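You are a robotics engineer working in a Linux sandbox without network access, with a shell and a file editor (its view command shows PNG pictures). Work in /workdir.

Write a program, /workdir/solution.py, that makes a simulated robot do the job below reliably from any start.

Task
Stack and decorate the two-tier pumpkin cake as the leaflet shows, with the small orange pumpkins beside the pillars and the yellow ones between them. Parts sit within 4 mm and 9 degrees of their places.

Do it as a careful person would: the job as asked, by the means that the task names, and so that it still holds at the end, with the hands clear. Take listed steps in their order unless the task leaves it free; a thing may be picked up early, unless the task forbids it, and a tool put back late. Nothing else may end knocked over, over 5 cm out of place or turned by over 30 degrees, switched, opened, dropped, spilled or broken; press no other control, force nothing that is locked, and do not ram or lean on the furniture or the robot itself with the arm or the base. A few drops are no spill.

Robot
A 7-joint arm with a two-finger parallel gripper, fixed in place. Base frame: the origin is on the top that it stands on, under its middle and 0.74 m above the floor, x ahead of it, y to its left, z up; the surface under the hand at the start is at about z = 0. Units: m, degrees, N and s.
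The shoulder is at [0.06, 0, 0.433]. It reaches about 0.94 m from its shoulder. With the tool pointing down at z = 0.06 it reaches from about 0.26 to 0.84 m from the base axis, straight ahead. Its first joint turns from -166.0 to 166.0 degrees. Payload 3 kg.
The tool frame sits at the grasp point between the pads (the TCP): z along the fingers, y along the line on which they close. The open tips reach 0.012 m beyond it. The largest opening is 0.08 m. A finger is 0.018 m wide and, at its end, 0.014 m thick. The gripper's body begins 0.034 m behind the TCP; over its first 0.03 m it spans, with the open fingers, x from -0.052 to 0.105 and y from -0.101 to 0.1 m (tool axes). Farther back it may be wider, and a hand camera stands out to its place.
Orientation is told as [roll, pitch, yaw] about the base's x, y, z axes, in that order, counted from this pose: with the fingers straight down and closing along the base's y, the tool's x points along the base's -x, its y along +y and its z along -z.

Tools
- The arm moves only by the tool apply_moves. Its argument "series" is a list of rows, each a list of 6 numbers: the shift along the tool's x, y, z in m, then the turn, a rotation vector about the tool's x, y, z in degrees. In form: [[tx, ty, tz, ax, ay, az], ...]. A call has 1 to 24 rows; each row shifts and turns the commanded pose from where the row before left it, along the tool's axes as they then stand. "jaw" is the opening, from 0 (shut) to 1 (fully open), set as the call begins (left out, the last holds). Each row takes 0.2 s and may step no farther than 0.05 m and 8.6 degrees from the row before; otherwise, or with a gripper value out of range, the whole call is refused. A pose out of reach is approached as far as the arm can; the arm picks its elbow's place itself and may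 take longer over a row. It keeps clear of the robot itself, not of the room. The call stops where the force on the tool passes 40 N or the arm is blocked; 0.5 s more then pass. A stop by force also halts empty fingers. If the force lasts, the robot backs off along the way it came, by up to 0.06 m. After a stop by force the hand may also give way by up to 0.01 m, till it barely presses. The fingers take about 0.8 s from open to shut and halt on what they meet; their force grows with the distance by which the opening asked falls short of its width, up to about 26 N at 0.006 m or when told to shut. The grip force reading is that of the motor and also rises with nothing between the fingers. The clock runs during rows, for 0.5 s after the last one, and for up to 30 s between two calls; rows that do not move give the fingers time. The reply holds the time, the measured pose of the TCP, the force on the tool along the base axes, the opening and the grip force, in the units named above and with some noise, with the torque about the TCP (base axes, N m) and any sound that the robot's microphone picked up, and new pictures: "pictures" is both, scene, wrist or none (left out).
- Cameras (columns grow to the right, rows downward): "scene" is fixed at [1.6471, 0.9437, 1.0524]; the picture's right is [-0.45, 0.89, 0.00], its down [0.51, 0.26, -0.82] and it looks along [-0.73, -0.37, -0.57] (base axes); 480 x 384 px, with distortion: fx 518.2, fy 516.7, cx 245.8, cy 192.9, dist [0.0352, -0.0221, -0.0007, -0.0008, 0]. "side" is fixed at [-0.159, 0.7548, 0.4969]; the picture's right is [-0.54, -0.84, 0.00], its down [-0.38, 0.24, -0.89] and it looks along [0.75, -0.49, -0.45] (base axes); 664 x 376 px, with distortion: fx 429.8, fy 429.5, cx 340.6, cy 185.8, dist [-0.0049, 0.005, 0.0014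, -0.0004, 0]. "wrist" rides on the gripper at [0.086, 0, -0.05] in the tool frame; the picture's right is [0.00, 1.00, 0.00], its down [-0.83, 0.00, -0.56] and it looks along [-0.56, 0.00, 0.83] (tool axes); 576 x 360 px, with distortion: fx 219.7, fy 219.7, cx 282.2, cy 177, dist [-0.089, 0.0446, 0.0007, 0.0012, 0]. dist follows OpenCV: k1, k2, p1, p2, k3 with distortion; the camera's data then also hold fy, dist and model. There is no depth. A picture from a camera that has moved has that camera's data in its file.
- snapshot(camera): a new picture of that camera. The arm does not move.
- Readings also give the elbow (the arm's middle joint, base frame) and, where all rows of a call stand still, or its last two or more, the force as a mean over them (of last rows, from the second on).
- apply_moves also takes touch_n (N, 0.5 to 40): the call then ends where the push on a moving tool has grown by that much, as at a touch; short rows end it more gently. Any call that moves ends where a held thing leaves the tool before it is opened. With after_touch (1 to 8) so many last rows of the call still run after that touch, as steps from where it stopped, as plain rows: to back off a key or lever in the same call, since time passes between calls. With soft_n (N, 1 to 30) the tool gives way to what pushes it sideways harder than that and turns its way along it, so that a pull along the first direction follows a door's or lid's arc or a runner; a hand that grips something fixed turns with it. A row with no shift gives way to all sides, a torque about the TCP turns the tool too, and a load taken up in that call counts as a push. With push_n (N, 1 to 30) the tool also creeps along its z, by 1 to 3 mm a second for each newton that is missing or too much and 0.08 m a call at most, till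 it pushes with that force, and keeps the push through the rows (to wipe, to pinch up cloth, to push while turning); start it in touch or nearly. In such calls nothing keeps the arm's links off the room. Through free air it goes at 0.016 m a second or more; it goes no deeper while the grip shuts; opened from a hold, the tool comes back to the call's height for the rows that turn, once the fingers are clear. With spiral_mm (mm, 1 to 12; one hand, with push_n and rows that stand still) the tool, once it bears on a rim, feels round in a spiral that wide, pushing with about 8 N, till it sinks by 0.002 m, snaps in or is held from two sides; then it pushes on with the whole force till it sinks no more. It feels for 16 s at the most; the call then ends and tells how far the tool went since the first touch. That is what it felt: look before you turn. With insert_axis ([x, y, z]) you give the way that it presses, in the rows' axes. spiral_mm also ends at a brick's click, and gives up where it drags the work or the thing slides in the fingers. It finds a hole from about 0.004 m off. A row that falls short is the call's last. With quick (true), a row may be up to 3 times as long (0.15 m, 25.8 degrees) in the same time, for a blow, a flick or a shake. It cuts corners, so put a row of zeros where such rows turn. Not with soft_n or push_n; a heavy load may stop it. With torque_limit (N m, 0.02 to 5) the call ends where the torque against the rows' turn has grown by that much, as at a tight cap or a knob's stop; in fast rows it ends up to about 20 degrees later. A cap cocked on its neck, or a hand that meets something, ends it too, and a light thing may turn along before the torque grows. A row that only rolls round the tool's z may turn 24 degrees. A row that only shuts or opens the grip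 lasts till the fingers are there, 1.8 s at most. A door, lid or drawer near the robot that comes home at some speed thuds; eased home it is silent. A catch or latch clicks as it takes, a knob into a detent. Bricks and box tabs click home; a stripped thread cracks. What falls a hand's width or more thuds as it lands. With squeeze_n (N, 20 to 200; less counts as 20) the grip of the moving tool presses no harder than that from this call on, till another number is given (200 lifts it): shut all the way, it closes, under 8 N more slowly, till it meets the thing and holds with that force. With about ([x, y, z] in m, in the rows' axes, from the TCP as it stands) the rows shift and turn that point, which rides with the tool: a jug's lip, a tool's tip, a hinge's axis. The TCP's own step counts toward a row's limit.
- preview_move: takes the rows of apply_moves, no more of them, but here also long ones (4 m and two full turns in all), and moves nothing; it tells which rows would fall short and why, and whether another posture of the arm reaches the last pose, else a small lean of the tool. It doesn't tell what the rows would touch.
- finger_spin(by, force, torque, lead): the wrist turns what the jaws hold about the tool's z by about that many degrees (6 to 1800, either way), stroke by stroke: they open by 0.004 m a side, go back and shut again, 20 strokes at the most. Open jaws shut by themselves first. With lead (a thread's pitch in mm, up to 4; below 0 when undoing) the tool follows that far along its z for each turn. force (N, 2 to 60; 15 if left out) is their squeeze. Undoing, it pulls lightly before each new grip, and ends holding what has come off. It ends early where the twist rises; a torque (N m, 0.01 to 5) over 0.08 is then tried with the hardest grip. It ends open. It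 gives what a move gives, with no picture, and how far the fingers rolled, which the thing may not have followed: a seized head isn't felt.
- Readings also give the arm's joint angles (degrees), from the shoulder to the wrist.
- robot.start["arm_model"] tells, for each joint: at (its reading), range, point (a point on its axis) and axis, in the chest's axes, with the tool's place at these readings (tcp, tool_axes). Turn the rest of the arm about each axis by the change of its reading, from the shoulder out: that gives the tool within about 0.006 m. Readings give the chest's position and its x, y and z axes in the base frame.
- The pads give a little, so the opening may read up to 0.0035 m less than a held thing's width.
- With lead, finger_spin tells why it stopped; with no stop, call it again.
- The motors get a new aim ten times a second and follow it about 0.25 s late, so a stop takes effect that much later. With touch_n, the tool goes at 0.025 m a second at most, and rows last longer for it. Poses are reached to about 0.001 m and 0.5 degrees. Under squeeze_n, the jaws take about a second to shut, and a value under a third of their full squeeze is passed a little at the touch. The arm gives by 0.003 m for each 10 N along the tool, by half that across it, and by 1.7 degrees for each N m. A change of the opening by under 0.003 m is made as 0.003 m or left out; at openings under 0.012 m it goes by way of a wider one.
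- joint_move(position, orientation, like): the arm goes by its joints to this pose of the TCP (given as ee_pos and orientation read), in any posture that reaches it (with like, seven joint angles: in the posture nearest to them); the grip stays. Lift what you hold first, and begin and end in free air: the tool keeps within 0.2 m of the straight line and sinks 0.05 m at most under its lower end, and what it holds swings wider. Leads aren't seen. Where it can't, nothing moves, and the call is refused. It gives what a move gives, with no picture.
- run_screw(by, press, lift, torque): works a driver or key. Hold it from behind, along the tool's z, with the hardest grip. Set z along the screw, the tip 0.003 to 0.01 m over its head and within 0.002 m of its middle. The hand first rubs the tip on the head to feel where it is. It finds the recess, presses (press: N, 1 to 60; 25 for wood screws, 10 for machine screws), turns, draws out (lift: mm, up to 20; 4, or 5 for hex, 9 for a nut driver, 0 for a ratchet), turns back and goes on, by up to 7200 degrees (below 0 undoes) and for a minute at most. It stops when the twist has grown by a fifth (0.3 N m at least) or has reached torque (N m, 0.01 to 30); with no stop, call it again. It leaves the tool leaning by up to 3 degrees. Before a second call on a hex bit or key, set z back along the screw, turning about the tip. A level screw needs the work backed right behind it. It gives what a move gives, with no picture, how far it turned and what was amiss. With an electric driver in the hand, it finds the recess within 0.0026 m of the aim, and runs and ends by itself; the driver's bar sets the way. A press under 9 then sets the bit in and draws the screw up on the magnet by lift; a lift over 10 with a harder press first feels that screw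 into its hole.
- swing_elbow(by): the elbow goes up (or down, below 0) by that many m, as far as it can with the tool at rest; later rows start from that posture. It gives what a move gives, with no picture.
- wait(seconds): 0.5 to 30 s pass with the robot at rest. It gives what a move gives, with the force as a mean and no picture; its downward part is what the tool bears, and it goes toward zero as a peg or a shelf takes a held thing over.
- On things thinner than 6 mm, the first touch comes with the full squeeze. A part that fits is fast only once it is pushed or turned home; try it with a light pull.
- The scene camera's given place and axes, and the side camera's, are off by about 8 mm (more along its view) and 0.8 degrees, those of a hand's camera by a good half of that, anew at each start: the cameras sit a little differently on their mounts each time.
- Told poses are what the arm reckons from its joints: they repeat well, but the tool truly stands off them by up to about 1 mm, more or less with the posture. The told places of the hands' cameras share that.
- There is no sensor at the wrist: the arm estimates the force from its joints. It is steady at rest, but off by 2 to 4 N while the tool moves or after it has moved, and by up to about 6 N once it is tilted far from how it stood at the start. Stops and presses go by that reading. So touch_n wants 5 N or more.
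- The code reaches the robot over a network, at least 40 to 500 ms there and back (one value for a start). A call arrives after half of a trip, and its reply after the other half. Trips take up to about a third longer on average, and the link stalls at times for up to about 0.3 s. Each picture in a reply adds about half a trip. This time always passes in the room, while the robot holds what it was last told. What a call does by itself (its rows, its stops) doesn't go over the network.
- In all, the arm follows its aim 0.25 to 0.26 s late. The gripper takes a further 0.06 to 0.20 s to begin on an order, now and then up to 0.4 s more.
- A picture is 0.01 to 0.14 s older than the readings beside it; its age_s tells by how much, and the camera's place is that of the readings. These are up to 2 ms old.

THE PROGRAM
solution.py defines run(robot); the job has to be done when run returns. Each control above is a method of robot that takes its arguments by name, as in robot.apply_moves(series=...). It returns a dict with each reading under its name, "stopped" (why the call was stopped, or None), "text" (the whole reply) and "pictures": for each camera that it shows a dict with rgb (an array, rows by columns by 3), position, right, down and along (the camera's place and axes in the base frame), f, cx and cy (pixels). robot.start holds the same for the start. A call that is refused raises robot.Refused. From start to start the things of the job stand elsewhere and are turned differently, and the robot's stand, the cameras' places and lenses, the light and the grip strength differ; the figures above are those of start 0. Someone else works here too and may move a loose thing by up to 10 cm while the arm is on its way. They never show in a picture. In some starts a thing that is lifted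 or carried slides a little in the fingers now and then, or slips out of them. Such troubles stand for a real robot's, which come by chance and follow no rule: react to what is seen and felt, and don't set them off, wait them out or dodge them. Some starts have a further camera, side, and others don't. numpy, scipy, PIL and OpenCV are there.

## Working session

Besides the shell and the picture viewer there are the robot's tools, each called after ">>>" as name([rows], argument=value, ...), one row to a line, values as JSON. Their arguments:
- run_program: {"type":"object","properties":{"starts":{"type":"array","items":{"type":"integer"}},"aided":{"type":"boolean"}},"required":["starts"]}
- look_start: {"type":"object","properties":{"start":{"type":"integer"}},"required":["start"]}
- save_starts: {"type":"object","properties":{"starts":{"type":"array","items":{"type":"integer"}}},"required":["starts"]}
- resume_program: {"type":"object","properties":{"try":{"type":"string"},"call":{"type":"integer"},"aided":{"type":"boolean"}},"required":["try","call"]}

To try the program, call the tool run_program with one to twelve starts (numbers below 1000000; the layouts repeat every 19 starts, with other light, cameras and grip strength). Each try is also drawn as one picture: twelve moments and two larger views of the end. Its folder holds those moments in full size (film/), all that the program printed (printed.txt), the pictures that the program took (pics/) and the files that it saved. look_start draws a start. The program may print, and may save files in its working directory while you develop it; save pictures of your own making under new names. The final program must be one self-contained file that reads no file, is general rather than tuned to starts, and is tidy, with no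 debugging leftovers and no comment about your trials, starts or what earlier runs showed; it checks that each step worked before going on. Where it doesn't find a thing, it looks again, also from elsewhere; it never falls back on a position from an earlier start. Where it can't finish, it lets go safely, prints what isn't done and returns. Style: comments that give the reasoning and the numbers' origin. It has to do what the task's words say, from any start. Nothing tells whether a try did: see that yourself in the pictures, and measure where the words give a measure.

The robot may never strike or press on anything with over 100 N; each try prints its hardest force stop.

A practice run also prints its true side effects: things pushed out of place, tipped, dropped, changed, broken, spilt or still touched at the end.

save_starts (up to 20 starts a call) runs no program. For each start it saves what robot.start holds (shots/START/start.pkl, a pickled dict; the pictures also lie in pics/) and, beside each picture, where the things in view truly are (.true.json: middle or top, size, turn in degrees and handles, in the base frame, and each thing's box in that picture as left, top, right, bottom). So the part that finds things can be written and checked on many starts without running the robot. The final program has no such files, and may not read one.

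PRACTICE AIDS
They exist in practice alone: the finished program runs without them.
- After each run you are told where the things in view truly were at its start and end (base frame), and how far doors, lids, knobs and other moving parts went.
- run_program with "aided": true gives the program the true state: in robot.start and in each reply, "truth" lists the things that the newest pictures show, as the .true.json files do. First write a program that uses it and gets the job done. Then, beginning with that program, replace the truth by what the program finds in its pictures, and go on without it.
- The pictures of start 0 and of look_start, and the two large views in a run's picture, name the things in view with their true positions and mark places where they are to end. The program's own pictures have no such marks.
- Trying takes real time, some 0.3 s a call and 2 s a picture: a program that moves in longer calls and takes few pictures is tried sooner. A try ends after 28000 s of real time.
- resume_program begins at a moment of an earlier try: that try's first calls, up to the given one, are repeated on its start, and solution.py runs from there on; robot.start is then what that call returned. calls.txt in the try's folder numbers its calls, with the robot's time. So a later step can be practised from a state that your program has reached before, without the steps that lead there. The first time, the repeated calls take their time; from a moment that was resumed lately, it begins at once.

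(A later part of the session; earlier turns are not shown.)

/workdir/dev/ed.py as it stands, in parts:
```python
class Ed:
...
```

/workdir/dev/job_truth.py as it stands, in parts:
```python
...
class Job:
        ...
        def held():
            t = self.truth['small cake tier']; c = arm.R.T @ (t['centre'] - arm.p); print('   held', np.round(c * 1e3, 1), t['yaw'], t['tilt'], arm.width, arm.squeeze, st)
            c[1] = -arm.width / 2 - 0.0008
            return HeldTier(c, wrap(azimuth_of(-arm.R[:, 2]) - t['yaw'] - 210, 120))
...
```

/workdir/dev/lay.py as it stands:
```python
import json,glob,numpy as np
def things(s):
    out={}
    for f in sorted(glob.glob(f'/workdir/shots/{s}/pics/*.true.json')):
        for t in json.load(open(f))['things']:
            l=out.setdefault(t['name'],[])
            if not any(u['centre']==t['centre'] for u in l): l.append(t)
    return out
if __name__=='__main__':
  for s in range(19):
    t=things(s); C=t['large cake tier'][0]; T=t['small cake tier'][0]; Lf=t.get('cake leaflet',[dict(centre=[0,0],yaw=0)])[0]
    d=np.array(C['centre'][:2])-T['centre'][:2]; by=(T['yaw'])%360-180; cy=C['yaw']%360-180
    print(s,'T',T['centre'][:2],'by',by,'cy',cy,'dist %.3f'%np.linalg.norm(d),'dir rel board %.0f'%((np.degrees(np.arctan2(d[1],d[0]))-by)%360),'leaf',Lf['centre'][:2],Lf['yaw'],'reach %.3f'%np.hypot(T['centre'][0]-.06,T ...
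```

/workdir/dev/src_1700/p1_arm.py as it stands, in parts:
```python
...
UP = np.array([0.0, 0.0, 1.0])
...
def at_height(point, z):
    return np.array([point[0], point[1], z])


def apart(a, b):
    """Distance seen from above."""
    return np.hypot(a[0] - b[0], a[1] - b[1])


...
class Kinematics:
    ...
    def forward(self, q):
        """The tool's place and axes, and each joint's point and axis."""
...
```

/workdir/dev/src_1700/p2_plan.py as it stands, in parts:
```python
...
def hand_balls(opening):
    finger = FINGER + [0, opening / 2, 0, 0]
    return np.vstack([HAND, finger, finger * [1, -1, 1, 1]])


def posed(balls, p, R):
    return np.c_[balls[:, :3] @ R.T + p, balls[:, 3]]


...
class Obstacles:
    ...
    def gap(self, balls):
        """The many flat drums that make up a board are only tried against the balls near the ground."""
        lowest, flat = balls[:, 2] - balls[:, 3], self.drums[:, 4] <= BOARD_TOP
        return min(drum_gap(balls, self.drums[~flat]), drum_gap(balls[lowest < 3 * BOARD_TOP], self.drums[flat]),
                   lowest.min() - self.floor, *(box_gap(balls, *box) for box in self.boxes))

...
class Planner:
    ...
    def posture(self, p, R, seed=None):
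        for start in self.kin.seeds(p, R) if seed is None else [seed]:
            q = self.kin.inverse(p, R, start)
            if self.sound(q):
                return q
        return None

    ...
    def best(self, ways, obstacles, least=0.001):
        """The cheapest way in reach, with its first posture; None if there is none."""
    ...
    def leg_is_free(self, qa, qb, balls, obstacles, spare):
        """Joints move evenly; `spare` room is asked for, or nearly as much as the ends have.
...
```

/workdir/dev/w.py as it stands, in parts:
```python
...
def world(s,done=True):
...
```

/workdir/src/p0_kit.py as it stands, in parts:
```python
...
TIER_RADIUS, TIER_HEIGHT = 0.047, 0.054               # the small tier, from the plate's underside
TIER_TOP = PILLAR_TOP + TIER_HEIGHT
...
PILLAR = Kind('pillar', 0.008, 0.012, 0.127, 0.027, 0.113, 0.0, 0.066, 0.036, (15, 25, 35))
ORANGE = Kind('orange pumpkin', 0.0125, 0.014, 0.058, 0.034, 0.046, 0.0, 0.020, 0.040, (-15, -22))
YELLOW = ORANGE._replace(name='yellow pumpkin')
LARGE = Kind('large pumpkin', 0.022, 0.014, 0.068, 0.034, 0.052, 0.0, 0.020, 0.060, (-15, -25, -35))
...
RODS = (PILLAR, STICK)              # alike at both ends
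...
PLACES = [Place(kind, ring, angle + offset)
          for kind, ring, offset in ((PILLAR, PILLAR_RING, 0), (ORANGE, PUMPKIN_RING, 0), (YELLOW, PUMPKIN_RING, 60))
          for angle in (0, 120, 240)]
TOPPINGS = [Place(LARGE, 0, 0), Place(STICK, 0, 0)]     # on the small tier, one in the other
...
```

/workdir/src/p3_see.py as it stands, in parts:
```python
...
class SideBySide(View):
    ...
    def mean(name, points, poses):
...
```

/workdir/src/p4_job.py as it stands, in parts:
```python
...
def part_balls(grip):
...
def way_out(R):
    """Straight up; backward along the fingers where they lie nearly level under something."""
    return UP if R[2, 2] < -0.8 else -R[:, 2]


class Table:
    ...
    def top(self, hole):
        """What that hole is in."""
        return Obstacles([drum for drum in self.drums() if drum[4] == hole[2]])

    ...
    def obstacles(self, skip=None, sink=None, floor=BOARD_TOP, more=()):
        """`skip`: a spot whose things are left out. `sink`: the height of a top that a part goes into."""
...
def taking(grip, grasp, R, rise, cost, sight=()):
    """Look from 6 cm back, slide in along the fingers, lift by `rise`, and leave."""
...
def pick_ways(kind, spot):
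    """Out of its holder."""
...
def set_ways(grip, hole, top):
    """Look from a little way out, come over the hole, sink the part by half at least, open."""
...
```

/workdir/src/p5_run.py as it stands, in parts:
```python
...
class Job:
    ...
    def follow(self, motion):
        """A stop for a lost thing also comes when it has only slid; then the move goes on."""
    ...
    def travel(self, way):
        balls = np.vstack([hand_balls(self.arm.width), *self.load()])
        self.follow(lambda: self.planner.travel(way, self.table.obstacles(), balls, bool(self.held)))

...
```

```bash
cd /workdir; sed -n 272,378p src/p5_run.py; sed -n 60,214p src/p1_arm.py
```

```text
            if sum(apart(middle, other) < 0.02 for other in tried) < 2:
                tried.append(middle)
                with contextlib.suppress(Trouble):      # a candidate out of reach is no reason to stop looking
                    fit, views = self.inspect(kind, middle, yaw, ground)
                    if fit and self.table.has_room(kind, fit.tip + (kind.grip - kind.foot) * fit.axis):
                        return fit, views
        raise Trouble(f'no {kind.name} was found')

    def pick_up(self, place):
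        """Takes a part that has fallen. If it can't be set in as it is then held, it is laid down for a better grip."""
        table, kind = self.table, place.kind
        (tip, axis, _), views = self.find_fallen(kind)
        if tilt_of(axis) < 25:
            raise Trouble(f'the {kind.name} stands in a holder')
        # The fingers may have to go down to the table, so the boards count, and nearby their very edges.
        middle = at_height(tip + (kind.grip - kind.foot) * axis, 0)
        near = grid(middle, 0.06, 0.006) + BOARD_TOP * UP
        blue = np.any([view.read('blue', view.pixels(near)) > 0.5 for view in views], axis=0)
        flat = [table.card()] + [(*p[:2], 0.0045, 0, BOARD_TOP) for p in near[blue]]
        flat += [(*p[:2], 0.02, 0, BOARD_TOP) for p in np.vstack(table.patches) if 0.07 < apart(p, middle) < 0.14]
        things = table.obstacles(floor=0.0, more=flat)
        way = self.plan(fallen_ways(kind, tip, axis), things, f'the fallen {kind.name}', least=0.0)
        self.arm.jaws(way.note.opening)
        self.travel(way)
        self.take(way, fallen=True)
        self.origin = self.laying_way() or self.origin
        if self.setting_way(place) is None:
            self.put_back()
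            raise Trouble(f'the {kind.name} could not be taken the right way round')

    def laying_way(self):
        """To the roomiest spot from which the held part can be taken well, else to any."""
        things = self.table.obstacles(floor=0.0)
        pairs = sorted(laying_ways(self.held, self.table.patches, self.arm.p),
                       key=lambda pair: -min(map(things.gap_along, pair)))
        for ways in pairs + [pair[:1] for pair in pairs]:
            if all(self.planner.best([way], things) for way in ways[::-1]):
                return ways[0]
        return None

    def check_holder(self):
        """A part that slips on the way up may drop straight back into its holder."""
        kind, spot = self.table.holders[-1]
        way = self.planner.best(pick_ways(kind, spot), self.table.obstacles(skip=spot), -0.002)
        if way and apart(self.lost_at, spot) < 0.03:
            self.arm.jaws(kind.opening)
            self.travel(way)
            if find_parts(self.view(), kind, grid(spot, 0.003, 0.003), 1):
                self.table.waiting.append(self.table.holders.pop())
                self.lost_at = None

    def sight_held_part(self):
        """Measures the part in the grip, where it may have slid or turned; returns a view of what lies beyond it."""
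        arm, picture = self.arm, self.arm.picture()
        self.check_hold()
        view, (kind, tip, axis, *_) = View(picture, self.mount), self.origin.note
        if kind in RODS and abs(axis @ unit(CAMERA)) > 0.8:     # seen end on, it shows neither a slide nor a turn
            return self.past_the_hand(picture)
        fit = fit_held(view, kind, arm.p, arm.R, tip, axis)
        if fit:
            # The lean is measured to 2.5 degrees only, and a pillar that is set by that much binds in its hole.
            seen = arm.R.T @ fit.axis
            known = max(self.held.axis, axis, key=seen.dot)
            axis = known if known @ seen > np.cos(np.radians(4)) else seen
            self.held = self.held._replace(tip=arm.R.T @ (fit.tip - arm.p), axis=axis)
        return self.past_the_hand(picture)

    def sight_hole(self, view, place):
        """The hole as this picture has it; one that doesn't show is inferred from the nearest marks."""
        table = self.table
        hole = table.hole(place)
        if unit(view.origin - hole)[2] < 0.5:       # at so flat a look, a mm of height counts as two ahead
            return None
        if not place.ring:
            return find_hole(view, hole, HOLES[place.kind], 0.005)
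        marks = sight_marks(view, table.cake, table.filled)
        if place in marks or not marks:
            return marks.get(place)
        return hole + np.average([at_height(p - table.hole(other), 0) for other, p in marks.items()], axis=0,
                                 weights=[(apart(p, hole) + 0.02) ** -2 for p in marks.values()])

    def setting_way(self, place):
        table, hole = self.table, self.table.hole(place)
        return self.planner.best(set_ways(self.held, hole, table.top(hole)), table.obstacles(sink=hole[2]))

    def come_over(self, place):
        """Brings the held part to its hole; returns the hole and the tool's axes.

        Part and hole are measured in one picture, so that the camera's errors are the same for both.
        """
        table, confirmed = self.table, False
        for _ in range(4):
            expected, planned, way = table.hole(place), self.held, self.setting_way(place)
            if way is None:
                raise Trouble('there is no free way to the hole')
            self.travel(way)
            hole = self.sight_hole(self.sight_held_part(), place)
            if self.held.axis is not planned.axis:
                continue        # the hand has to lean otherwise, and needs room for that
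            if hole is not None or confirmed:
                return expected if hole is None else hole, upright(self.held, way.note)
            self.locate_cake()
            confirmed = apart(table.hole(place), expected) < 0.003
        raise Trouble('the hole was not found')

    def slide(self):
        return np.linalg.norm(self.held.tip - self.origin.note.tip)

def leaning(yaw, lean):
    """Tool axes with level jaws and the fingers tipped by `lean` from straight down toward `yaw`."""
    return turned('z', yaw) @ turned('y', -lean) @ FINGERS_DOWN


def sideways(azimuth, pitch):
    """Tool axes with one finger above the other, coming from `azimuth`, `pitch` below level."""
    out, s, c = heading(azimuth), np.sin(np.radians(pitch)), np.cos(np.radians(pitch))
    y, z = c * UP - s * out, -c * out - s * UP
    return np.stack([np.cross(y, z), y, z], axis=1)


# --------------------------------------------------------------------------------------- arm

class Kinematics:
    """The arm as robot.start describes it; used to pick postures and to check their paths."""

    def __init__(self, start):
        model, axes = start['arm_model'], np.array(start['chest axes']).T
        origin = np.array(start['chest position'])
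        self.q0 = np.array(model['at'])
        self.low, self.high = np.array(model['range']).T
        self.points = np.array(model['point']) @ axes.T + origin
        self.axes = unit(np.array(model['axis']) @ axes.T)
        self.tcp = axes @ model['tcp'] + origin
        self.tool = Rotation.from_matrix(axes @ np.array(model['tool_axes']).T).as_matrix()

    def forward(self, q):
        """The tool's place and axes, and each joint's point and axis."""
        turns = Rotation.from_rotvec(self.axes * np.radians(q - self.q0)[:, None]).as_matrix()
        R, shift = np.eye(3), np.zeros(3)
        points, axes = np.empty((7, 3)), np.empty((7, 3))
        for i in range(7):
            points[i], axes[i] = R @ self.points[i] + shift, R @ self.axes[i]
            R = R @ turns[i]
            shift = points[i] - R @ self.points[i]
        return R @ self.tcp + shift, R @ self.tool, points, axes

    def inverse(self, p, R, seed):
        """Damped least squares; the spare joint keeps the elbow up and the joints off their ends."""
        q = np.array(seed, float)
        for i in range(60):
            place, tool, points, axes = self.forward(q)
            error = np.r_[p - place, 0.3 * Rotation.from_matrix(R @ tool.T).as_rotvec()]
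            if i > 14 and np.linalg.norm(error) < 2e-4:
                return q
            jacobian = np.vstack([np.cross(axes, place - points).T, 0.3 * axes.T])
            inverse = jacobian.T @ np.linalg.inv(jacobian @ jacobian.T + 1e-4 * np.eye(6))
            wish = 0.5 * (np.exp((self.low - q) / 8) - np.exp((q - self.high) / 8))
            wish[2] -= 0.8 * np.radians(q[2])
            change = inverse @ error + (i < 14) * (wish - inverse @ (jacobian @ wish))
            change *= min(1.0, 0.3 / (np.abs(change).max() + 1e-9))
            q = np.clip(q + np.degrees(change), self.low + 1, self.high - 1)
        return None

    def seeds(self, p, R):
        """First guesses: the arm turned toward the point, the wrist straight or bent either way."""
        toward = azimuth_of(p - self.points[0])
        if abs(R[2, 1]) > 0.7:
            left = np.sign(wrap(azimuth_of(R[:, 2]) - toward))
            return [np.array([toward - 10 * left, 50, 0, 100, 90 * left, 60, -90 + 35 * left])]
        roll = (toward - azimuth_of(R[:, 1]) + 90 + 225) % 360 - 225
        return [np.array([toward, 20, 0, 125, 0, 45, roll])]

    def margin(self, q):
        return min((q - self.low).min(), (self.high - q).min())


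def rows_between(p0, R0, p, R, step, turn):
    spin = Rotation.from_matrix(R0.T @ R).as_rotvec()
    count = max(1, int(np.ceil(max(np.linalg.norm(p - p0) / step, np.degrees(np.linalg.norm(spin)) / turn))))
    frames = [R0 @ Rotation.from_rotvec(spin * i / count).as_matrix() for i in range(count)]
    return [np.r_[frame.T @ (p - p0) / count, np.degrees(spin) / count].tolist() for frame in frames]


class Arm:
    """The robot's calls, with poses in the base frame."""

    def __init__(self, robot):
        self.robot, self.reply = robot, robot.start
        self.aim = self.p, self.R       # the commanded pose, from which the rows count
        self.trim = np.zeros(3)         # what has to be added to an aim for the tool to get there

    p = property(lambda self: np.array(self.reply['ee_pos']))
    R = property(lambda self: turned('xyz', self.reply['orientation']) @ FINGERS_DOWN)
    q = property(lambda self: np.array(self.reply['joint angles']))
    force = property(lambda self: np.array(self.reply['contact_force']))
    width = property(lambda self: self.reply['grip_width'])
    squeeze = property(lambda self: self.reply['grip_force'])

    def move(self, p, R, step=0.02, turn=6.0, rest=0, **options):
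        """Goes straight to the pose, `step` or `turn` per 0.2 s; returns why it was stopped, or None."""
        rows = rows_between(*self.aim, p + self.trim, R, step, turn) + [[0.0] * 6] * rest
        for first in range(0, len(rows), 24):
            self.reply = self.robot.apply_moves(series=rows[first:first + 24], **options)
            if self.reply['stopped']:
                self.aim, self.trim = (self.p, self.R), np.zeros(3)
                return self.reply['stopped']
        self.aim = p + self.trim, R
        return None

    def align(self, p, R, point=np.zeros(3)):
        """Goes to the pose and takes out what `point` (tool axes) is still off by, if over 0.4 mm."""
        stopped = self.move(p, R, step=0.006)
        for _ in range(2):
            error = p + R @ point - (self.p + self.R @ point)
            if stopped or np.linalg.norm(error) < 0.0004:
                break
            self.trim = self.trim + np.clip(error, -0.005, 0.005)
            stopped = self.move(p, R)
        return stopped

    def swing(self, p, R, q):
        """Goes by the joints to the pose, in the posture nearest to q."""
        angles = Rotation.from_matrix(R @ FINGERS_DOWN).as_euler('xyz', degrees=True)
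        self.reply = self.robot.joint_move(position=p.tolist(), orientation=angles.tolist(), like=q.tolist())
        self.aim = (self.p, self.R) if self.reply['stopped'] else (p, R)
        self.trim = np.zeros(3)
        return self.reply['stopped']

    def stay(self, rows=1, **options):
        self.reply = self.robot.apply_moves(series=[[0.0] * 6] * rows, **options)
        if self.reply['stopped']:
            self.aim, self.trim = (self.p, self.R), np.zeros(3)

    def jaws(self, opening, **options):
        self.stay(3, jaw=float(np.clip(opening / FULL_OPENING, 0, 1)), **options)

    def order_rounded_down(self, opening):
        """The order near `opening` that the jaws, coming from fully open, overshoot the most.

        They stop on a grid of whole mm whose zero wanders from grip to grip; halving finds the
        order that is only just rounded down. The jaws must be in free air, and end open.
        """
        def reached(order):
            self.jaws(order)
            width = self.width
            self.jaws(FULL_OPENING)
            return width

        low, high, width = opening, opening + 0.001, reached(opening)
        for _ in range(4):
            middle = (low + high) / 2
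            low, high = (low, middle) if reached(middle) > width + 0.0005 else (middle, high)
        return low - 0.00003

    def wait(self, seconds):
        self.reply = self.robot.wait(seconds=seconds)

    def picture(self):
        """A still row first: a picture is up to 0.14 s older than the pose that comes with it."""
        self.stay(pictures='wrist')
        return self.reply['pictures']['wrist']
```

```bash
cd /workdir/dev; cat t7.py; cat lib.py | head -60; cat debug.py; cat mk.sh
```

```text
from w import *
import time
for s in range(19):
    w,pl=world(s); out=[]
    t0=time.time()
    w.filled=set(); w.waiting+=w.holders; w.holders=[]
    for place in PLACES+TOPPINGS:
        kind=ORANGE if place.kind is YELLOW else place.kind
        if place.kind is LARGE: w.tier=None; w.stacked.append((TIER_RADIUS,TIER_TOP))
        opts=[(pl.best(pick_ways(kind,spot),w.obstacles(skip=spot)),spot) for k,spot in w.waiting if k is kind]
        ok=[o for o in opts if o[0]]
        if not ok: out.append('NOPICK'); continue
        way,spot=min(ok,key=lambda o:o[0].cost)
        w.waiting=[e for e in w.waiting if e[1] is not spot]; w.holders.append((kind,spot))
        hole=w.hole(place)
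        sw=pl.best(set_ways(way.note,hole,w.top(hole)),w.obstacles(sink=hole[2]))
        if sw is None: out.append('%d/%d NOSET'%(len(ok),len(opts)))
        else:
            lean=np.degrees(np.arctan2(-way.note.axis[0],-way.note.axis[2]))
            out.append('%d/%d l%.0f d%.0f'%(len(ok),len(opts),lean,1e3*(sw.poses[1][0][2]-0.008-sw.poses[2][0][2])))
        w.filled.add(place)
        if not place.ring: w.stacked.append((kind.radius,seated_top(kind,hole[2])))
    print(s,' | '.join(out),'%.0fs'%(time.time()-t0),flush=True)
import sys,time,warnings
exec(''.join(open(f'/workdir/src/{n}.py').read() for n in ('p1_arm','p0_kit','p2_plan','p3_see','p4_job')))
from data import *
np.set_printoptions(suppress=True,precision=2,linewidth=200)
def fingers(d):
    f=np.vstack([FINGER,[[x,y,-0.046,0.003] for x in(-0.009,0.009) for y in (0.014,0.03)]])+[0,d['w']/2,0,0.0015]
    return [posed(f*[1,s,1,1],d['ee_pos'],d['R']) for s in (1,-1)]
def V(d,mount=np.zeros(6)): return View(d,mount,fingers(d) if 'w' in d else ())
def T(d,name): return [t for t in d['truth'] if t['name']==name]
M=pickle.load(open('/workdir/dev/mounts.pkl','rb'))
NM={'pillar':'cake pillar','orange pumpkin':'small sugar pumpkin','yellow pumpkin':'small sugar pumpkin','large pumpkin':'large sugar pumpkin','cinnamon stick':'cinnamon stick'}
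KIND={k.name:k for k in (PILLAR,ORANGE,YELLOW,LARGE,STICK)}
def patch(d,v,P,r=30,k=3,text=''):
    u=v.pixels(P); im=up(cv2.getRectSubPix(bgr(d),(2*r,2*r),tuple(map(float,u))),k); cv2.drawMarker(im,(r*k,r*k),(0,255,0),0,8,1)
    cv2.putText(im,text,(2,12),0,0.45,(0,0,255),1); return im


# ---- development wrapper (not part of the final program)
import pickle, sys, time, traceback, warnings
np.set_printoptions(suppress=True, precision=1, linewidth=200)
QUIET = False; _log = open('log.txt', 'w'); _all = open('all.txt', 'w'); _S = dict(n=0, calls=0, job=None, truth={})
def L(*a):
    j = _S['job']; print('%5.0f c%d' % (j.arm.reply['clock'], _S['calls']), *a, file=_log, flush=True)
class _Counted:
    def __init__(s, r): s._r = r; s.start = r.start; s.Refused = r.Refused
    def __getattr__(s, n):
        f = getattr(s._r, n)
        def g(**k):
            r = f(**k); _S['calls'] += 1
            if n != 'snapshot': print(_S['calls'], n[:5], len(k.get('series', [])), 'jaw %.4f' % (k['jaw'] * .08) if 'jaw' in k else '', r['clock'], r['ee_pos'], r['orientation'], r['contact_force'], r['grip_width'], r['grip_force'], (r.get('stopped') or '')[:40], [round(a) for a in r['joint angles']], file=_all, flush=True)
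            j = _S['job']
            if j and j.table.leaflet and j.table.cake and _S['calls'] > 3 and n != 'snapshot':
                ob = j.table.obstacles(); b = forearm_balls(*j.planner.kin.forward(np.array(r['joint angles']))[2:]); gg = (ob.gap(b), ob.room_gap(b))
                if gg[0] < 0.003 or gg[1] < -0.005: L('   TIGHT', n[:5], np.round(np.array(gg) * 1e3), r['joint angles'])
            if r.get('stopped'): L('   STOP', n, r['stopped'][:70], r.get('contact_force'))
            for key in ('sound', 'sounds'):
                if r.get(key): L('   SOUND', r[key])
            return r
        return g
_pic = Arm.picture
def _picture(self):
    pic = _pic(self); f = sys._getframe(1); names = []
    while f: names.append(f.f_code.co_name); f = f.f_back
    tag = [n for n in names if n not in ('view', 'look_at', 'w', '<genexpr>', '<lambda>', '<listcomp>')][0].replace('_', '')
    j = _S['job']; d = dict(pic); del d['rgb']
    d.update(ee_pos=self.p, R=self.R, truth=self.reply.get('truth'), w=self.width, tag=tag, mount=j.mount, png=cv2.imencode('.png', pic['rgb'])[1],
             held=j.held and ((j.held.kind.name, j.held.tip, j.held.axis) if isinstance(j.held, Grip) else tuple(j.held)))
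    pickle.dump(d, open(f"s{_S['n']:03d}_{tag}.pkl", 'wb')); _S['n'] += 1; _S['now'] = d['truth'] or []
    for t in _S['now']:
        if t['name'] in ('large cake tier', 'cake leaflet', 'tier board', 'decoration board', 'small cake tier'):
            o = _S['truth'].get(t['name']); _S['truth'][t['name']] = t
            if o and t['name'] != 'small cake tier' and (np.abs(np.array(o['centre']) - t['centre']).max() > 0.0015 or abs(wrap(o['yaw'] - t['yaw'])) > 1.5):
                L('   CHANGE', t['name'], o['centre'], o['yaw'], '->', t['centre'], t['yaw'])
    return pic
Arm.picture = _picture
_NM = {'pillar': 'cake pillar', 'orange pumpkin': 'small sugar pumpkin', 'yellow pumpkin': 'small sugar pumpkin', 'large pumpkin': 'large sugar pumpkin', 'cinnamon stick': 'cinnamon stick'}
def _near(kind, p):
    c = [t for t in _S.get('now', []) if t['name'] == _NM[kind.name]]
    return min(c, key=lambda t: np.linalg.norm(np.array(t['centre']) - p)) if c else None
def _inhand(j):
    g = j.held; k = g.kind; m = j.arm.p + j.arm.R @ (g.tip + g.axis * (k.top - k.foot) / 2); t = _near(k, m)
    return t and (j.arm.R.T @ (t['centre'] - m) * 1e3, t['tilt'])
def _lying(k, f):
    m = f.tip + f.axis * (k.top - k.foot) / 2; t = _near(k, m)
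    return t and (m * 1e3, 'err', (t['centre'] - m) * 1e3, 'tilt', round(np.degrees(np.arccos(f.axis[2]))), t['tilt'], 'share', round(f.share, 2))
def _tier(j):
    t = _S['truth'].get('small cake tier'); return t and (t['centre'], t['yaw'], t['tilt'])
def _placed(j, r, place):
    h = j.table.cake.hole(place) if place.ring else at_height(j.table.cake.middle, 0.2); t = _near(place.kind, h)
    return t and ((t['centre'] - h)[:2] * 1e3, t['foot_top_z'], t['tilt'])
_after = dict(
    glance=lambda j, r: (j.table.cake, j.table.leaflet), overview=lambda j, r: (j.table.cake.middle * 1e3, j.table.leaflet.middle * 1e3, [len(p) for p in j.table.patches]),
    calibrate=lambda j, r: (j.mount * 1e3, j.table.cake.middle * 1e3, round(j.table.cake.yaw, 1)), locate_cake=lambda j, r: (j.table.cake.middle * 1e3, round(j.table.cake.yaw, 1)),
    look_at_boards=lambda j, r: ([k.name for k in j.missing()], len(j.table.waiting), j.table.tier is not None, 'pics', _S['n']),
    pick=lambda j, r, k: (k.name, j.arm.width, np.round(j.arm.q)), come_over=lambda j, r, p: (_inhand(j), 'slid', (j.held.tip - j.origin.note.tip) * 1e3, (j.held.axis - j.origin.note.axis) * 57.3), enters=lambda j, r, *a: r or None or 'MISS',
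    find_fallen=lambda j, r, k: (k.name, _lying(k, r[0])), pick_up=lambda j, r, k: (j.arm.width, round(lean_of(j.held.axis)), j.held.tip * 1e3), confirm=lambda j, r, p: '', check_holder=lambda j, r: j.lost_at is None, add_part=lambda j, r, p: True, survey=lambda j, r: True,
    set_in=_placed, measure_tier=lambda j, r: ((j.table.tier - j.table.board.middle) * 1e3, round(j.table.board.yaw, 1), _tier(j)),
    sight_held_tier=lambda j, r: (j.held.middle * 1e3, j.held.axis * 57.3, round(j.held.offset), j.arm.width, j.arm.squeeze, _tier(j), np.round(j.arm.q)),
    sandwich_force=lambda j, r: (j.sandwich, j.arm.width, round(r, 1)), return_tier=lambda j, r: '', stack_tier=lambda j, r: _tier(j), put_back=lambda j, r: '', back_off=lambda j, r: '')
def _wrap(name, after):
    f = getattr(Job, name)
    def w(self, *a, **k):
        try: r = f(self, *a, **k)
        except Exception as e:
            if not getattr(e, 'told', 0):
                e.told = 1; L('TROUBLE in', name, e, 'pic', _S['n'] - 1); QUIET or print("TROUBLE", name, str(e)[:60])
                if not isinstance(e, Trouble): print('EXCEPTION'); L(traceback.format_exc())
            raise
        try: s = after(self, r, *a)
        except Exception as e: s = repr(e)
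        if s is not True or name == 'check_holder': L(name, *(s if isinstance(s, tuple) else [s]))
        return r
    setattr(Job, name, w)
for _n, _a in _after.items():
    if hasattr(Job, _n): _wrap(_n, _a)
def run(robot):
    _S['job'] = job = Job(_Counted(robot)); t0 = time.process_time()
    job.run(); L('END cpu %.0f' % (time.process_time() - t0))
for _n in ('PILLAR', 'ORANGE', 'YELLOW', 'LARGE', 'STICK'): _S[globals()[_n].name] = _n
Kind.__repr__ = lambda k: _S[k.name]
def _save(name):
    f = getattr(Job, name)
    def w(self, *a):
        with np.printoptions(precision=7, threshold=99999, suppress=True):
            open(f"state{_S['calls']:03d}_{name}.txt", 'w').write(repr(dict(table=vars(self.table), mount=self.mount, calibrated=self.calibrated, held=self.held, origin=self.origin and self.origin._replace(balls=[np.array([[0, 0, 0, 0.]])] * 5), lost_at=self.lost_at, strength=self.strength)))
        return f(self, *a)
    setattr(Job, name, w)
for _n in ('add_part', 'stack_tier', 'take_tier', 'set_in', 'survey', 'sight_held_tier'): _save(_n)
def restore(robot, text):
    _S['job'] = job = Job(_Counted(robot)); s = eval(text, dict(globals(), array=np.array))
    vars(job.table).update(s.pop('table')); vars(job).update(s); return job
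def tr(robot, name='small cake tier'):
    for c in ('wrist', 'scene'):
        o = [t for t in robot.snapshot(camera=c)['truth'] if t['name'] == name]
        if o: return o[0]
cd /workdir; cat src/p1_arm.py src/p0_kit.py src/p2_plan.py src/p3_see.py src/p4_job.py src/p5_run.py "$@" > solution.py; python -m py_compile solution.py
```

```bash
cd /workdir/dev; cat w.py; cat ed.py; cat > e1.py <<'EOF'
from ed import Ed
e=Ed('p2_plan')
e('''    def roomiest_route(self''','''    def low_route(self, p, R, q, balls, obstacles, spare=0.016):
        """Stops on the straight line, no higher than the things under it ask for, or None.

        It is meant for pumpkins: one that slips from high up bounces and rolls off the table.
        """
        arm = self.arm
        legs = int(max(apart(p, arm.p) / 0.04, np.abs(q - arm.q).max() / 25)) + 1
        places, seeds = np.linspace(arm.p, p, 4 * legs + 1), np.linspace(arm.q, q, 4 * legs + 1)
        tools, heights = [self.kin.forward(seed)[1] for seed in seeds], np.arange(min(arm.p[2], p[2]), 0.4, 0.005)
        free = [next((z for z in heights if obstacles.gap(posed(balls, at_height(place, z), tool)) > spare), 1.0)
                for place, tool in zip(places, tools)]
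        # Each stop is high enough for both of its legs, and the way has a single hump.
        levels = [max(free[max(0, i - 4):i + 5]) for i in range(0, len(free), 4)]
        levels = np.minimum(np.maximum.accumulate(levels), np.maximum.accumulate(levels[::-1])[::-1])
        stops = [(at_height(place, z), tool, self.posture(at_height(place, z), tool, seed))
                 for place, z, tool, seed in zip(places[::4], levels, tools[::4], seeds[::4])]
        stops = stops[int(levels[0] < arm.p[2] + 0.002):len(stops) - int(levels[-1] < p[2] + 0.002)] + [(p, R, q)]
        if all(stop[2] is not None and stop[2][1] > self.UPRIGHT for stop in stops):
            return stops if self.is_free(stops, balls, obstacles, spare - 0.004) else None
        return None

    def roomiest_route(self''')
e('''                postures = [arm.q] + [stop[2] for stop in stops]
                if all(self.leg_is_free(a, b, balls, obstacles, spare) for a, b in zip(postures, postures[1:])):
''','''                if self.is_free(stops, balls, obstacles, spare):
''')
e('''    def route(self, p''','''    def is_free(self, stops, balls, obstacles, spare):
        postures = [self.arm.q] + [stop[2] for stop in stops]
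        return all(self.leg_is_free(a, b, balls, obstacles, spare) for a, b in zip(postures, postures[1:]))

    def route(self, p''')
e('''    def travel(self, way, obstacles, balls, laden):
        """Goes to the way's first pose; returns why it was stopped, or None."""
        for stop in self.roomiest_route(way, balls, obstacles):
''','''    def travel(self, way, obstacles, balls, laden, low):
        """Goes to the way's first pose; returns why it was stopped, or None."""
        stops = low and self.low_route(*way.poses[0], way.q, balls, obstacles)
        for stop in stops or self.roomiest_route(way, balls, obstacles):
''')
e=Ed('p5_run')
e('''        self.follow(lambda: self.planner.travel(way, self.table.obstacles(), balls, bool(self.held)))
''','''        low = isinstance(self.held, Grip) and self.held.kind not in RODS    # a rod may hang lower than is known
        self.follow(lambda: self.planner.travel(way, self.table.obstacles(), balls, bool(self.held), low))
''')
e=Ed('p4_job')
e('''def taking(grip, grasp, R, rise, cost, sight=()):
    """Look from 6 cm back, slide in along the fingers, lift by `rise`, and leave."""''','''def taking(grip, grasp, R, rise, cost, sight=(), leave=0.05):
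    """Look from 6 cm back, slide in along the fingers, lift by `rise`, and leave."""''')
e('lifted + 0.05 * way_out(R)]','lifted + leave * way_out(R)]')
e('''        yield taking(grip, grasp, R, kind.holder - kind.foot + 0.002, 0.1 * rank, sight)
''','''        yield taking(grip, grasp, R, kind.holder - kind.foot + 0.002, 0.1 * rank, sight, 0.05 if kind in RODS else 0.016)
''')
EOF
python e1.py; grep -n "leave" ../src/p4_job.py
```

```text
import sys; sys.path.insert(0,'/workdir/dev')
from lib import *
from lay import things
class Rb: pass
def world(s,done=True):
    t=things(s); rb=Rb(); rb.start=start(s); arm=Arm(rb); pl=Planner(arm); w=Table()
    C=t.get('large cake tier',[dict(centre=[0.474,-0.184,0],yaw=135)])[0]; cy=C['yaw']-180
    w.cake=Disc(at_height(C['centre'],0),wrap(cy+30)); T=t['small cake tier'][0]; w.tier=at_height(T['centre'],0); w.board=Pose(w.tier,wrap(T['yaw']-90))
    for n,k in (('cake pillar',PILLAR),('small sugar pumpkin',ORANGE)): w.holders+=[(k,at_height(u['centre'],0)) for u in t[n]]
    for n,k in (('large sugar pumpkin',LARGE),('cinnamon stick',STICK)): w.waiting+=[(k,at_height(u['centre'],0)) for u in t[n]]
    w.filled=set(PLACES)
    L=t.get('cake leaflet',[dict(centre=w.cake.middle+0.28*heading(cy-90),yaw=cy+180)])[0]; yaw=L['yaw']+90
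    w.leaflet=Pose(at_height(L['centre'],0)-0.101*heading(yaw),yaw)
    return w,pl
def state(f,s):
    rb=Rb(); rb.start=start(s); pl=Planner(Arm(rb)); d=eval(open(f).read(),dict(globals(),array=np.array)); w=Table(); vars(w).update(d['table']); return w,pl
def why(ob,balls):
    best=(9,)
    for i in range(len(ob.drums)):
        o=Obstacles(floor=-9); o.drums=ob.drums[i:i+1]; o.boxes=[]; g=o.gap(balls)
        if g<best[0]: best=(g,'r%.0f'%(ob.drums[i][2]*1e3),o)
    for i in range(len(ob.boxes)):
        o=Obstacles(floor=-9); o.boxes=ob.boxes[i:i+1]; g=o.gap(balls)
        if g<best[0]: best=(g,'box',o)
    g=(balls[:,2]-balls[:,3]).min()-ob.floor
    return '%3.0f%-4s'%(best[0]*1e3,best[1])+'f%3.0f'%(g*1e3)
class Ed:
    def __init__(s,n): s.p=f'/workdir/src/{n}.py'; s.s=open(s.p).read()
    def __call__(s,a,b):
        assert s.s.count(a)==1,(s.s.count(a),a)
        s.s=s.s.replace(a,b); open(s.p,'w').write(s.s)
    def between(s,a,b,new):
        i=s.s.index(a); j=s.s.index(b,i) if b else len(s.s); s.s=s.s[:i]+new+s.s[j:]; open(s.p,'w').write(s.s)
114:def taking(grip, grasp, R, rise, cost, sight=(), leave=0.05):
115:    """Look from 6 cm back, slide in along the fingers, lift by `rise`, and leave."""
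118:    poses = [grasp - 0.06 * R[:, 2], grasp - 0.025 * R[:, 2], grasp, lifted, lifted + leave * way_out(R)]
315:# arc, so as not to drag it: (shift outward, height, pitch). Then it leaves between plate and pumpkin.
```

```bash
cd /workdir/dev; cat > t54.py <<'EOF'
from w import *
import time
class FA: pass
def prof(pl,stops):
    q=pl.arm.q; p0=pl.arm.p; zs=[]
    for p,R,q1 in stops:
        n=int(max(np.linalg.norm(p-p0)/0.05,np.abs(q1-q).max()/25))+1
        zs+=[pl.kin.forward(x)[0][2] for x in np.linspace(q,q1,2*n+1)[1::2]]; q,p0=q1,p
    return np.array(zs)
A=[];B=[];fb=0;tt=0
for s in map(int,sys.argv[1:]):
    w,pl=world(s); out=[]
    w.filled=set(); w.waiting+=w.holders; w.holders=[]
    for place in PLACES+TOPPINGS[:1]:
        kind=ORANGE if place.kind is YELLOW else place.kind
        if place.kind is LARGE: w.tier=None; w.stacked.append((TIER_RADIUS,TIER_TOP))
        opts=[(pl.best(pick_ways(kind,spot),w.obstacles(skip=spot)),spot) for k,spot in w.waiting if k is kind]
        way,spot=min([o for o in opts if o[0]],key=lambda o:o[0].cost)
        w.waiting=[e for e in w.waiting if e[1] is not spot]; w.holders.append((kind,spot))
        hole=w.hole(place)
        a=FA(); a.p,a.R=way.poses[4]; a.q=pl.posture(a.p,a.R,way.q); pl.arm=a
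        sw=pl.best(set_ways(way.note,hole,w.top(hole)),w.obstacles(sink=hole[2]))
        if kind is not PILLAR:
            balls=np.vstack([hand_balls(2*kind.radius),part_balls(way.note)]); t0=time.time()
            lo=pl.low_route(*sw.poses[0],sw.q,balls,w.obstacles()); tt=max(tt,time.time()-t0)
            a.p=a.p+0.034*UP; q0=a.q; a.q=pl.posture(a.p,a.R,way.q); old=prof(pl,pl.roomiest_route(sw,balls,w.obstacles())); a.p=a.p-0.034*UP; a.q=q0
            new=prof(pl,lo) if lo else old; fb+=not lo
            if kind is ORANGE: A+=list(old); B+=list(new)
            out.append('%s%d/%d>%d/%d'%('' if lo else 'X',old.mean()*1e3,len(old),new.mean()*1e3,len(new)))
        w.filled.add(place); a.q=sw.q
    print(s,' '.join(out),flush=True)
A,B=np.array(A),np.array(B); print(len(A),len(B),(A>0.125).sum(),(B>0.125).sum(),(A>0.16).sum(),(B>0.16).sum(),fb,tt)
EOF
python t54.py 0 1 2 3 4 & python t54.py 5 6 7 8 9 > o2.txt; wait; cat o2.txt
```

```text
0 139/6>125/8 141/5>108/7 196/11>124/10 138/5>126/8 140/5>115/7 201/12>127/11 238/9>191/11
1 138/7>117/9 141/5>113/7 195/9>131/7 138/8>107/11 140/6>115/8 195/13>132/11 234/8>192/10
2 139/7>120/9 141/5>109/7 196/12>122/11 138/5>125/7 140/6>112/8 201/13>124/12 238/9>191/10
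3 139/7>122/8 141/5>111/7 193/9>126/8 138/8>105/10 140/5>115/7 201/12>130/11 238/9>194/10
4 139/6>124/8 141/5>108/7 196/12>123/11 138/5>130/7 140/5>115/7 200/12>127/11 238/9>189/11
231 260 208 123 121 26 0 0.3450493812561035
5 139/7>114/11 141/4>106/5 195/11>116/10 139/8>103/11 141/6>113/8 201/13>128/12 239/9>188/10
6 139/7>118/10 141/5>113/7 193/9>131/7 139/7>105/10 140/5>115/7 200/12>127/11 238/9>195/10
7 139/8>115/10 141/6>117/8 195/10>125/8 138/8>103/11 140/6>116/8 201/13>133/12 238/9>190/11
8 139/7>118/9 141/5>108/7 196/12>122/11 138/5>119/8 141/6>111/8 199/12>125/12 239/9>189/11
9 138/7>119/8 140/5>111/7 195/9>127/8 138/8>107/11 140/6>115/8 195/13>129/12 215/8>188/11
240 275 215 119 121 22 0 0.409299373626709
```

```bash
cd /workdir; awk 'length>120{print FILENAME": "FNR}' src/*.py; echo "QUIET=False" > dev/e.py; sh dev/mk.sh dev/debug.py dev/e.py; ls runs | grep -E "^202" | head -3; grep -n -B3 -A6 "STOP" runs/202_start233/log.txt | cut -c1-220 | head -40; grep -n -B4 -A4 "cinnamon stick was found" runs/202_start243/log.txt | cut -c1-220
```

```text
src/p4_job.py: 130
202_start233
202_start235
202_start237
39-  583 c368 sight_held_tier [  0.6 -27.4  40.2] [ 0.1 57.3  1.1] 60 0.0486 3.6 ([0.783, 0.215, 0.208], -179.0, 15) [ 17.  38.  -4. 109. 155.  46. -74.]
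40-  607 c377 sight_held_tier [  0.1 -27.6  38.5] [ 0.1 57.3  1.4] 60 0.0486 3.4 ([0.458, 0.261, 0.221], -61.0, 21) [ 18.  39.  -6. 102.  43. 102. -66.]
41-  632 c392 stack_tier [0.464, 0.256, 0.148] -60.0 0
42:  648 c402    STOP apply_moves stopped in row 3: the held thing left the tool; the commanded pose is  [1.6, -1.0, 0.4]
43-  650 c402 TROUBLE in pick the large pumpkin is not in the fingers pic 45
44-  650 c402 back_off 
45-  655 c405 check_holder False
46-  687 c418 find_fallen large pumpkin (array([349.9, 181.3,  20.4]), 'err', array([ 0.1, -0.3, -0.4]), 'tilt', 83, 84, 'share', np.float64(0.85))
47:  698 c422    STOP apply_moves stopped in row 9: the force on the tool passed its limit at 40 N (the  [0.8, 0.1, 1.1]
48-  709 c427 pick_up 0.0429 41 [24.   0.3 35.3]
49-  745 c446 come_over (array([-1.1,  0.7,  0.9]), 3) slid [-1.2 -1.   0.8] [ 4.   0.2 -3.2]
50-  767 c461 set_in [-1.4  0.3] [0.161, 0.215] 0
51-  786 c470 pick cinnamon stick 0.0065 [ 78.  25.   2. 147. -20.  48.  -3.]
52-  797 c479 come_over (array([-0.1, -0.2,  0.6]), 0) slid [0. 0. 0.] [0. 0. 0.]
53-  817 c493 set_in [-0.4  0.3] [0.201, 0.241] 0
41-  573 c400 stack_tier [0.464, 0.205, 0.148] -60.0 0
42-  588 c410 pick large pumpkin 0.043 [ 47.  14.   2. 160.   3.  32.   2.]
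43-  598 c420 come_over (array([-0.9,  1.3,  1.3]), 0) slid [ 0.2 -0.9 -1.2] [0. 0. 0.]
44-  617 c436 set_in [-1.7  1.2] [0.161, 0.215] 0
45:  646 c448 TROUBLE in find_fallen no cinnamon stick was found pic 58
46-  646 c448 back_off 
47-  651 c450 overview [469.4 194.5   0. ] [435.9  21.4   0. ] [138, 150]
48-  653 c452 locate_cake [465.1 203.2   0. ] 30.0
49-  657 c454 look_at_boards [] 1 False pics 62
```

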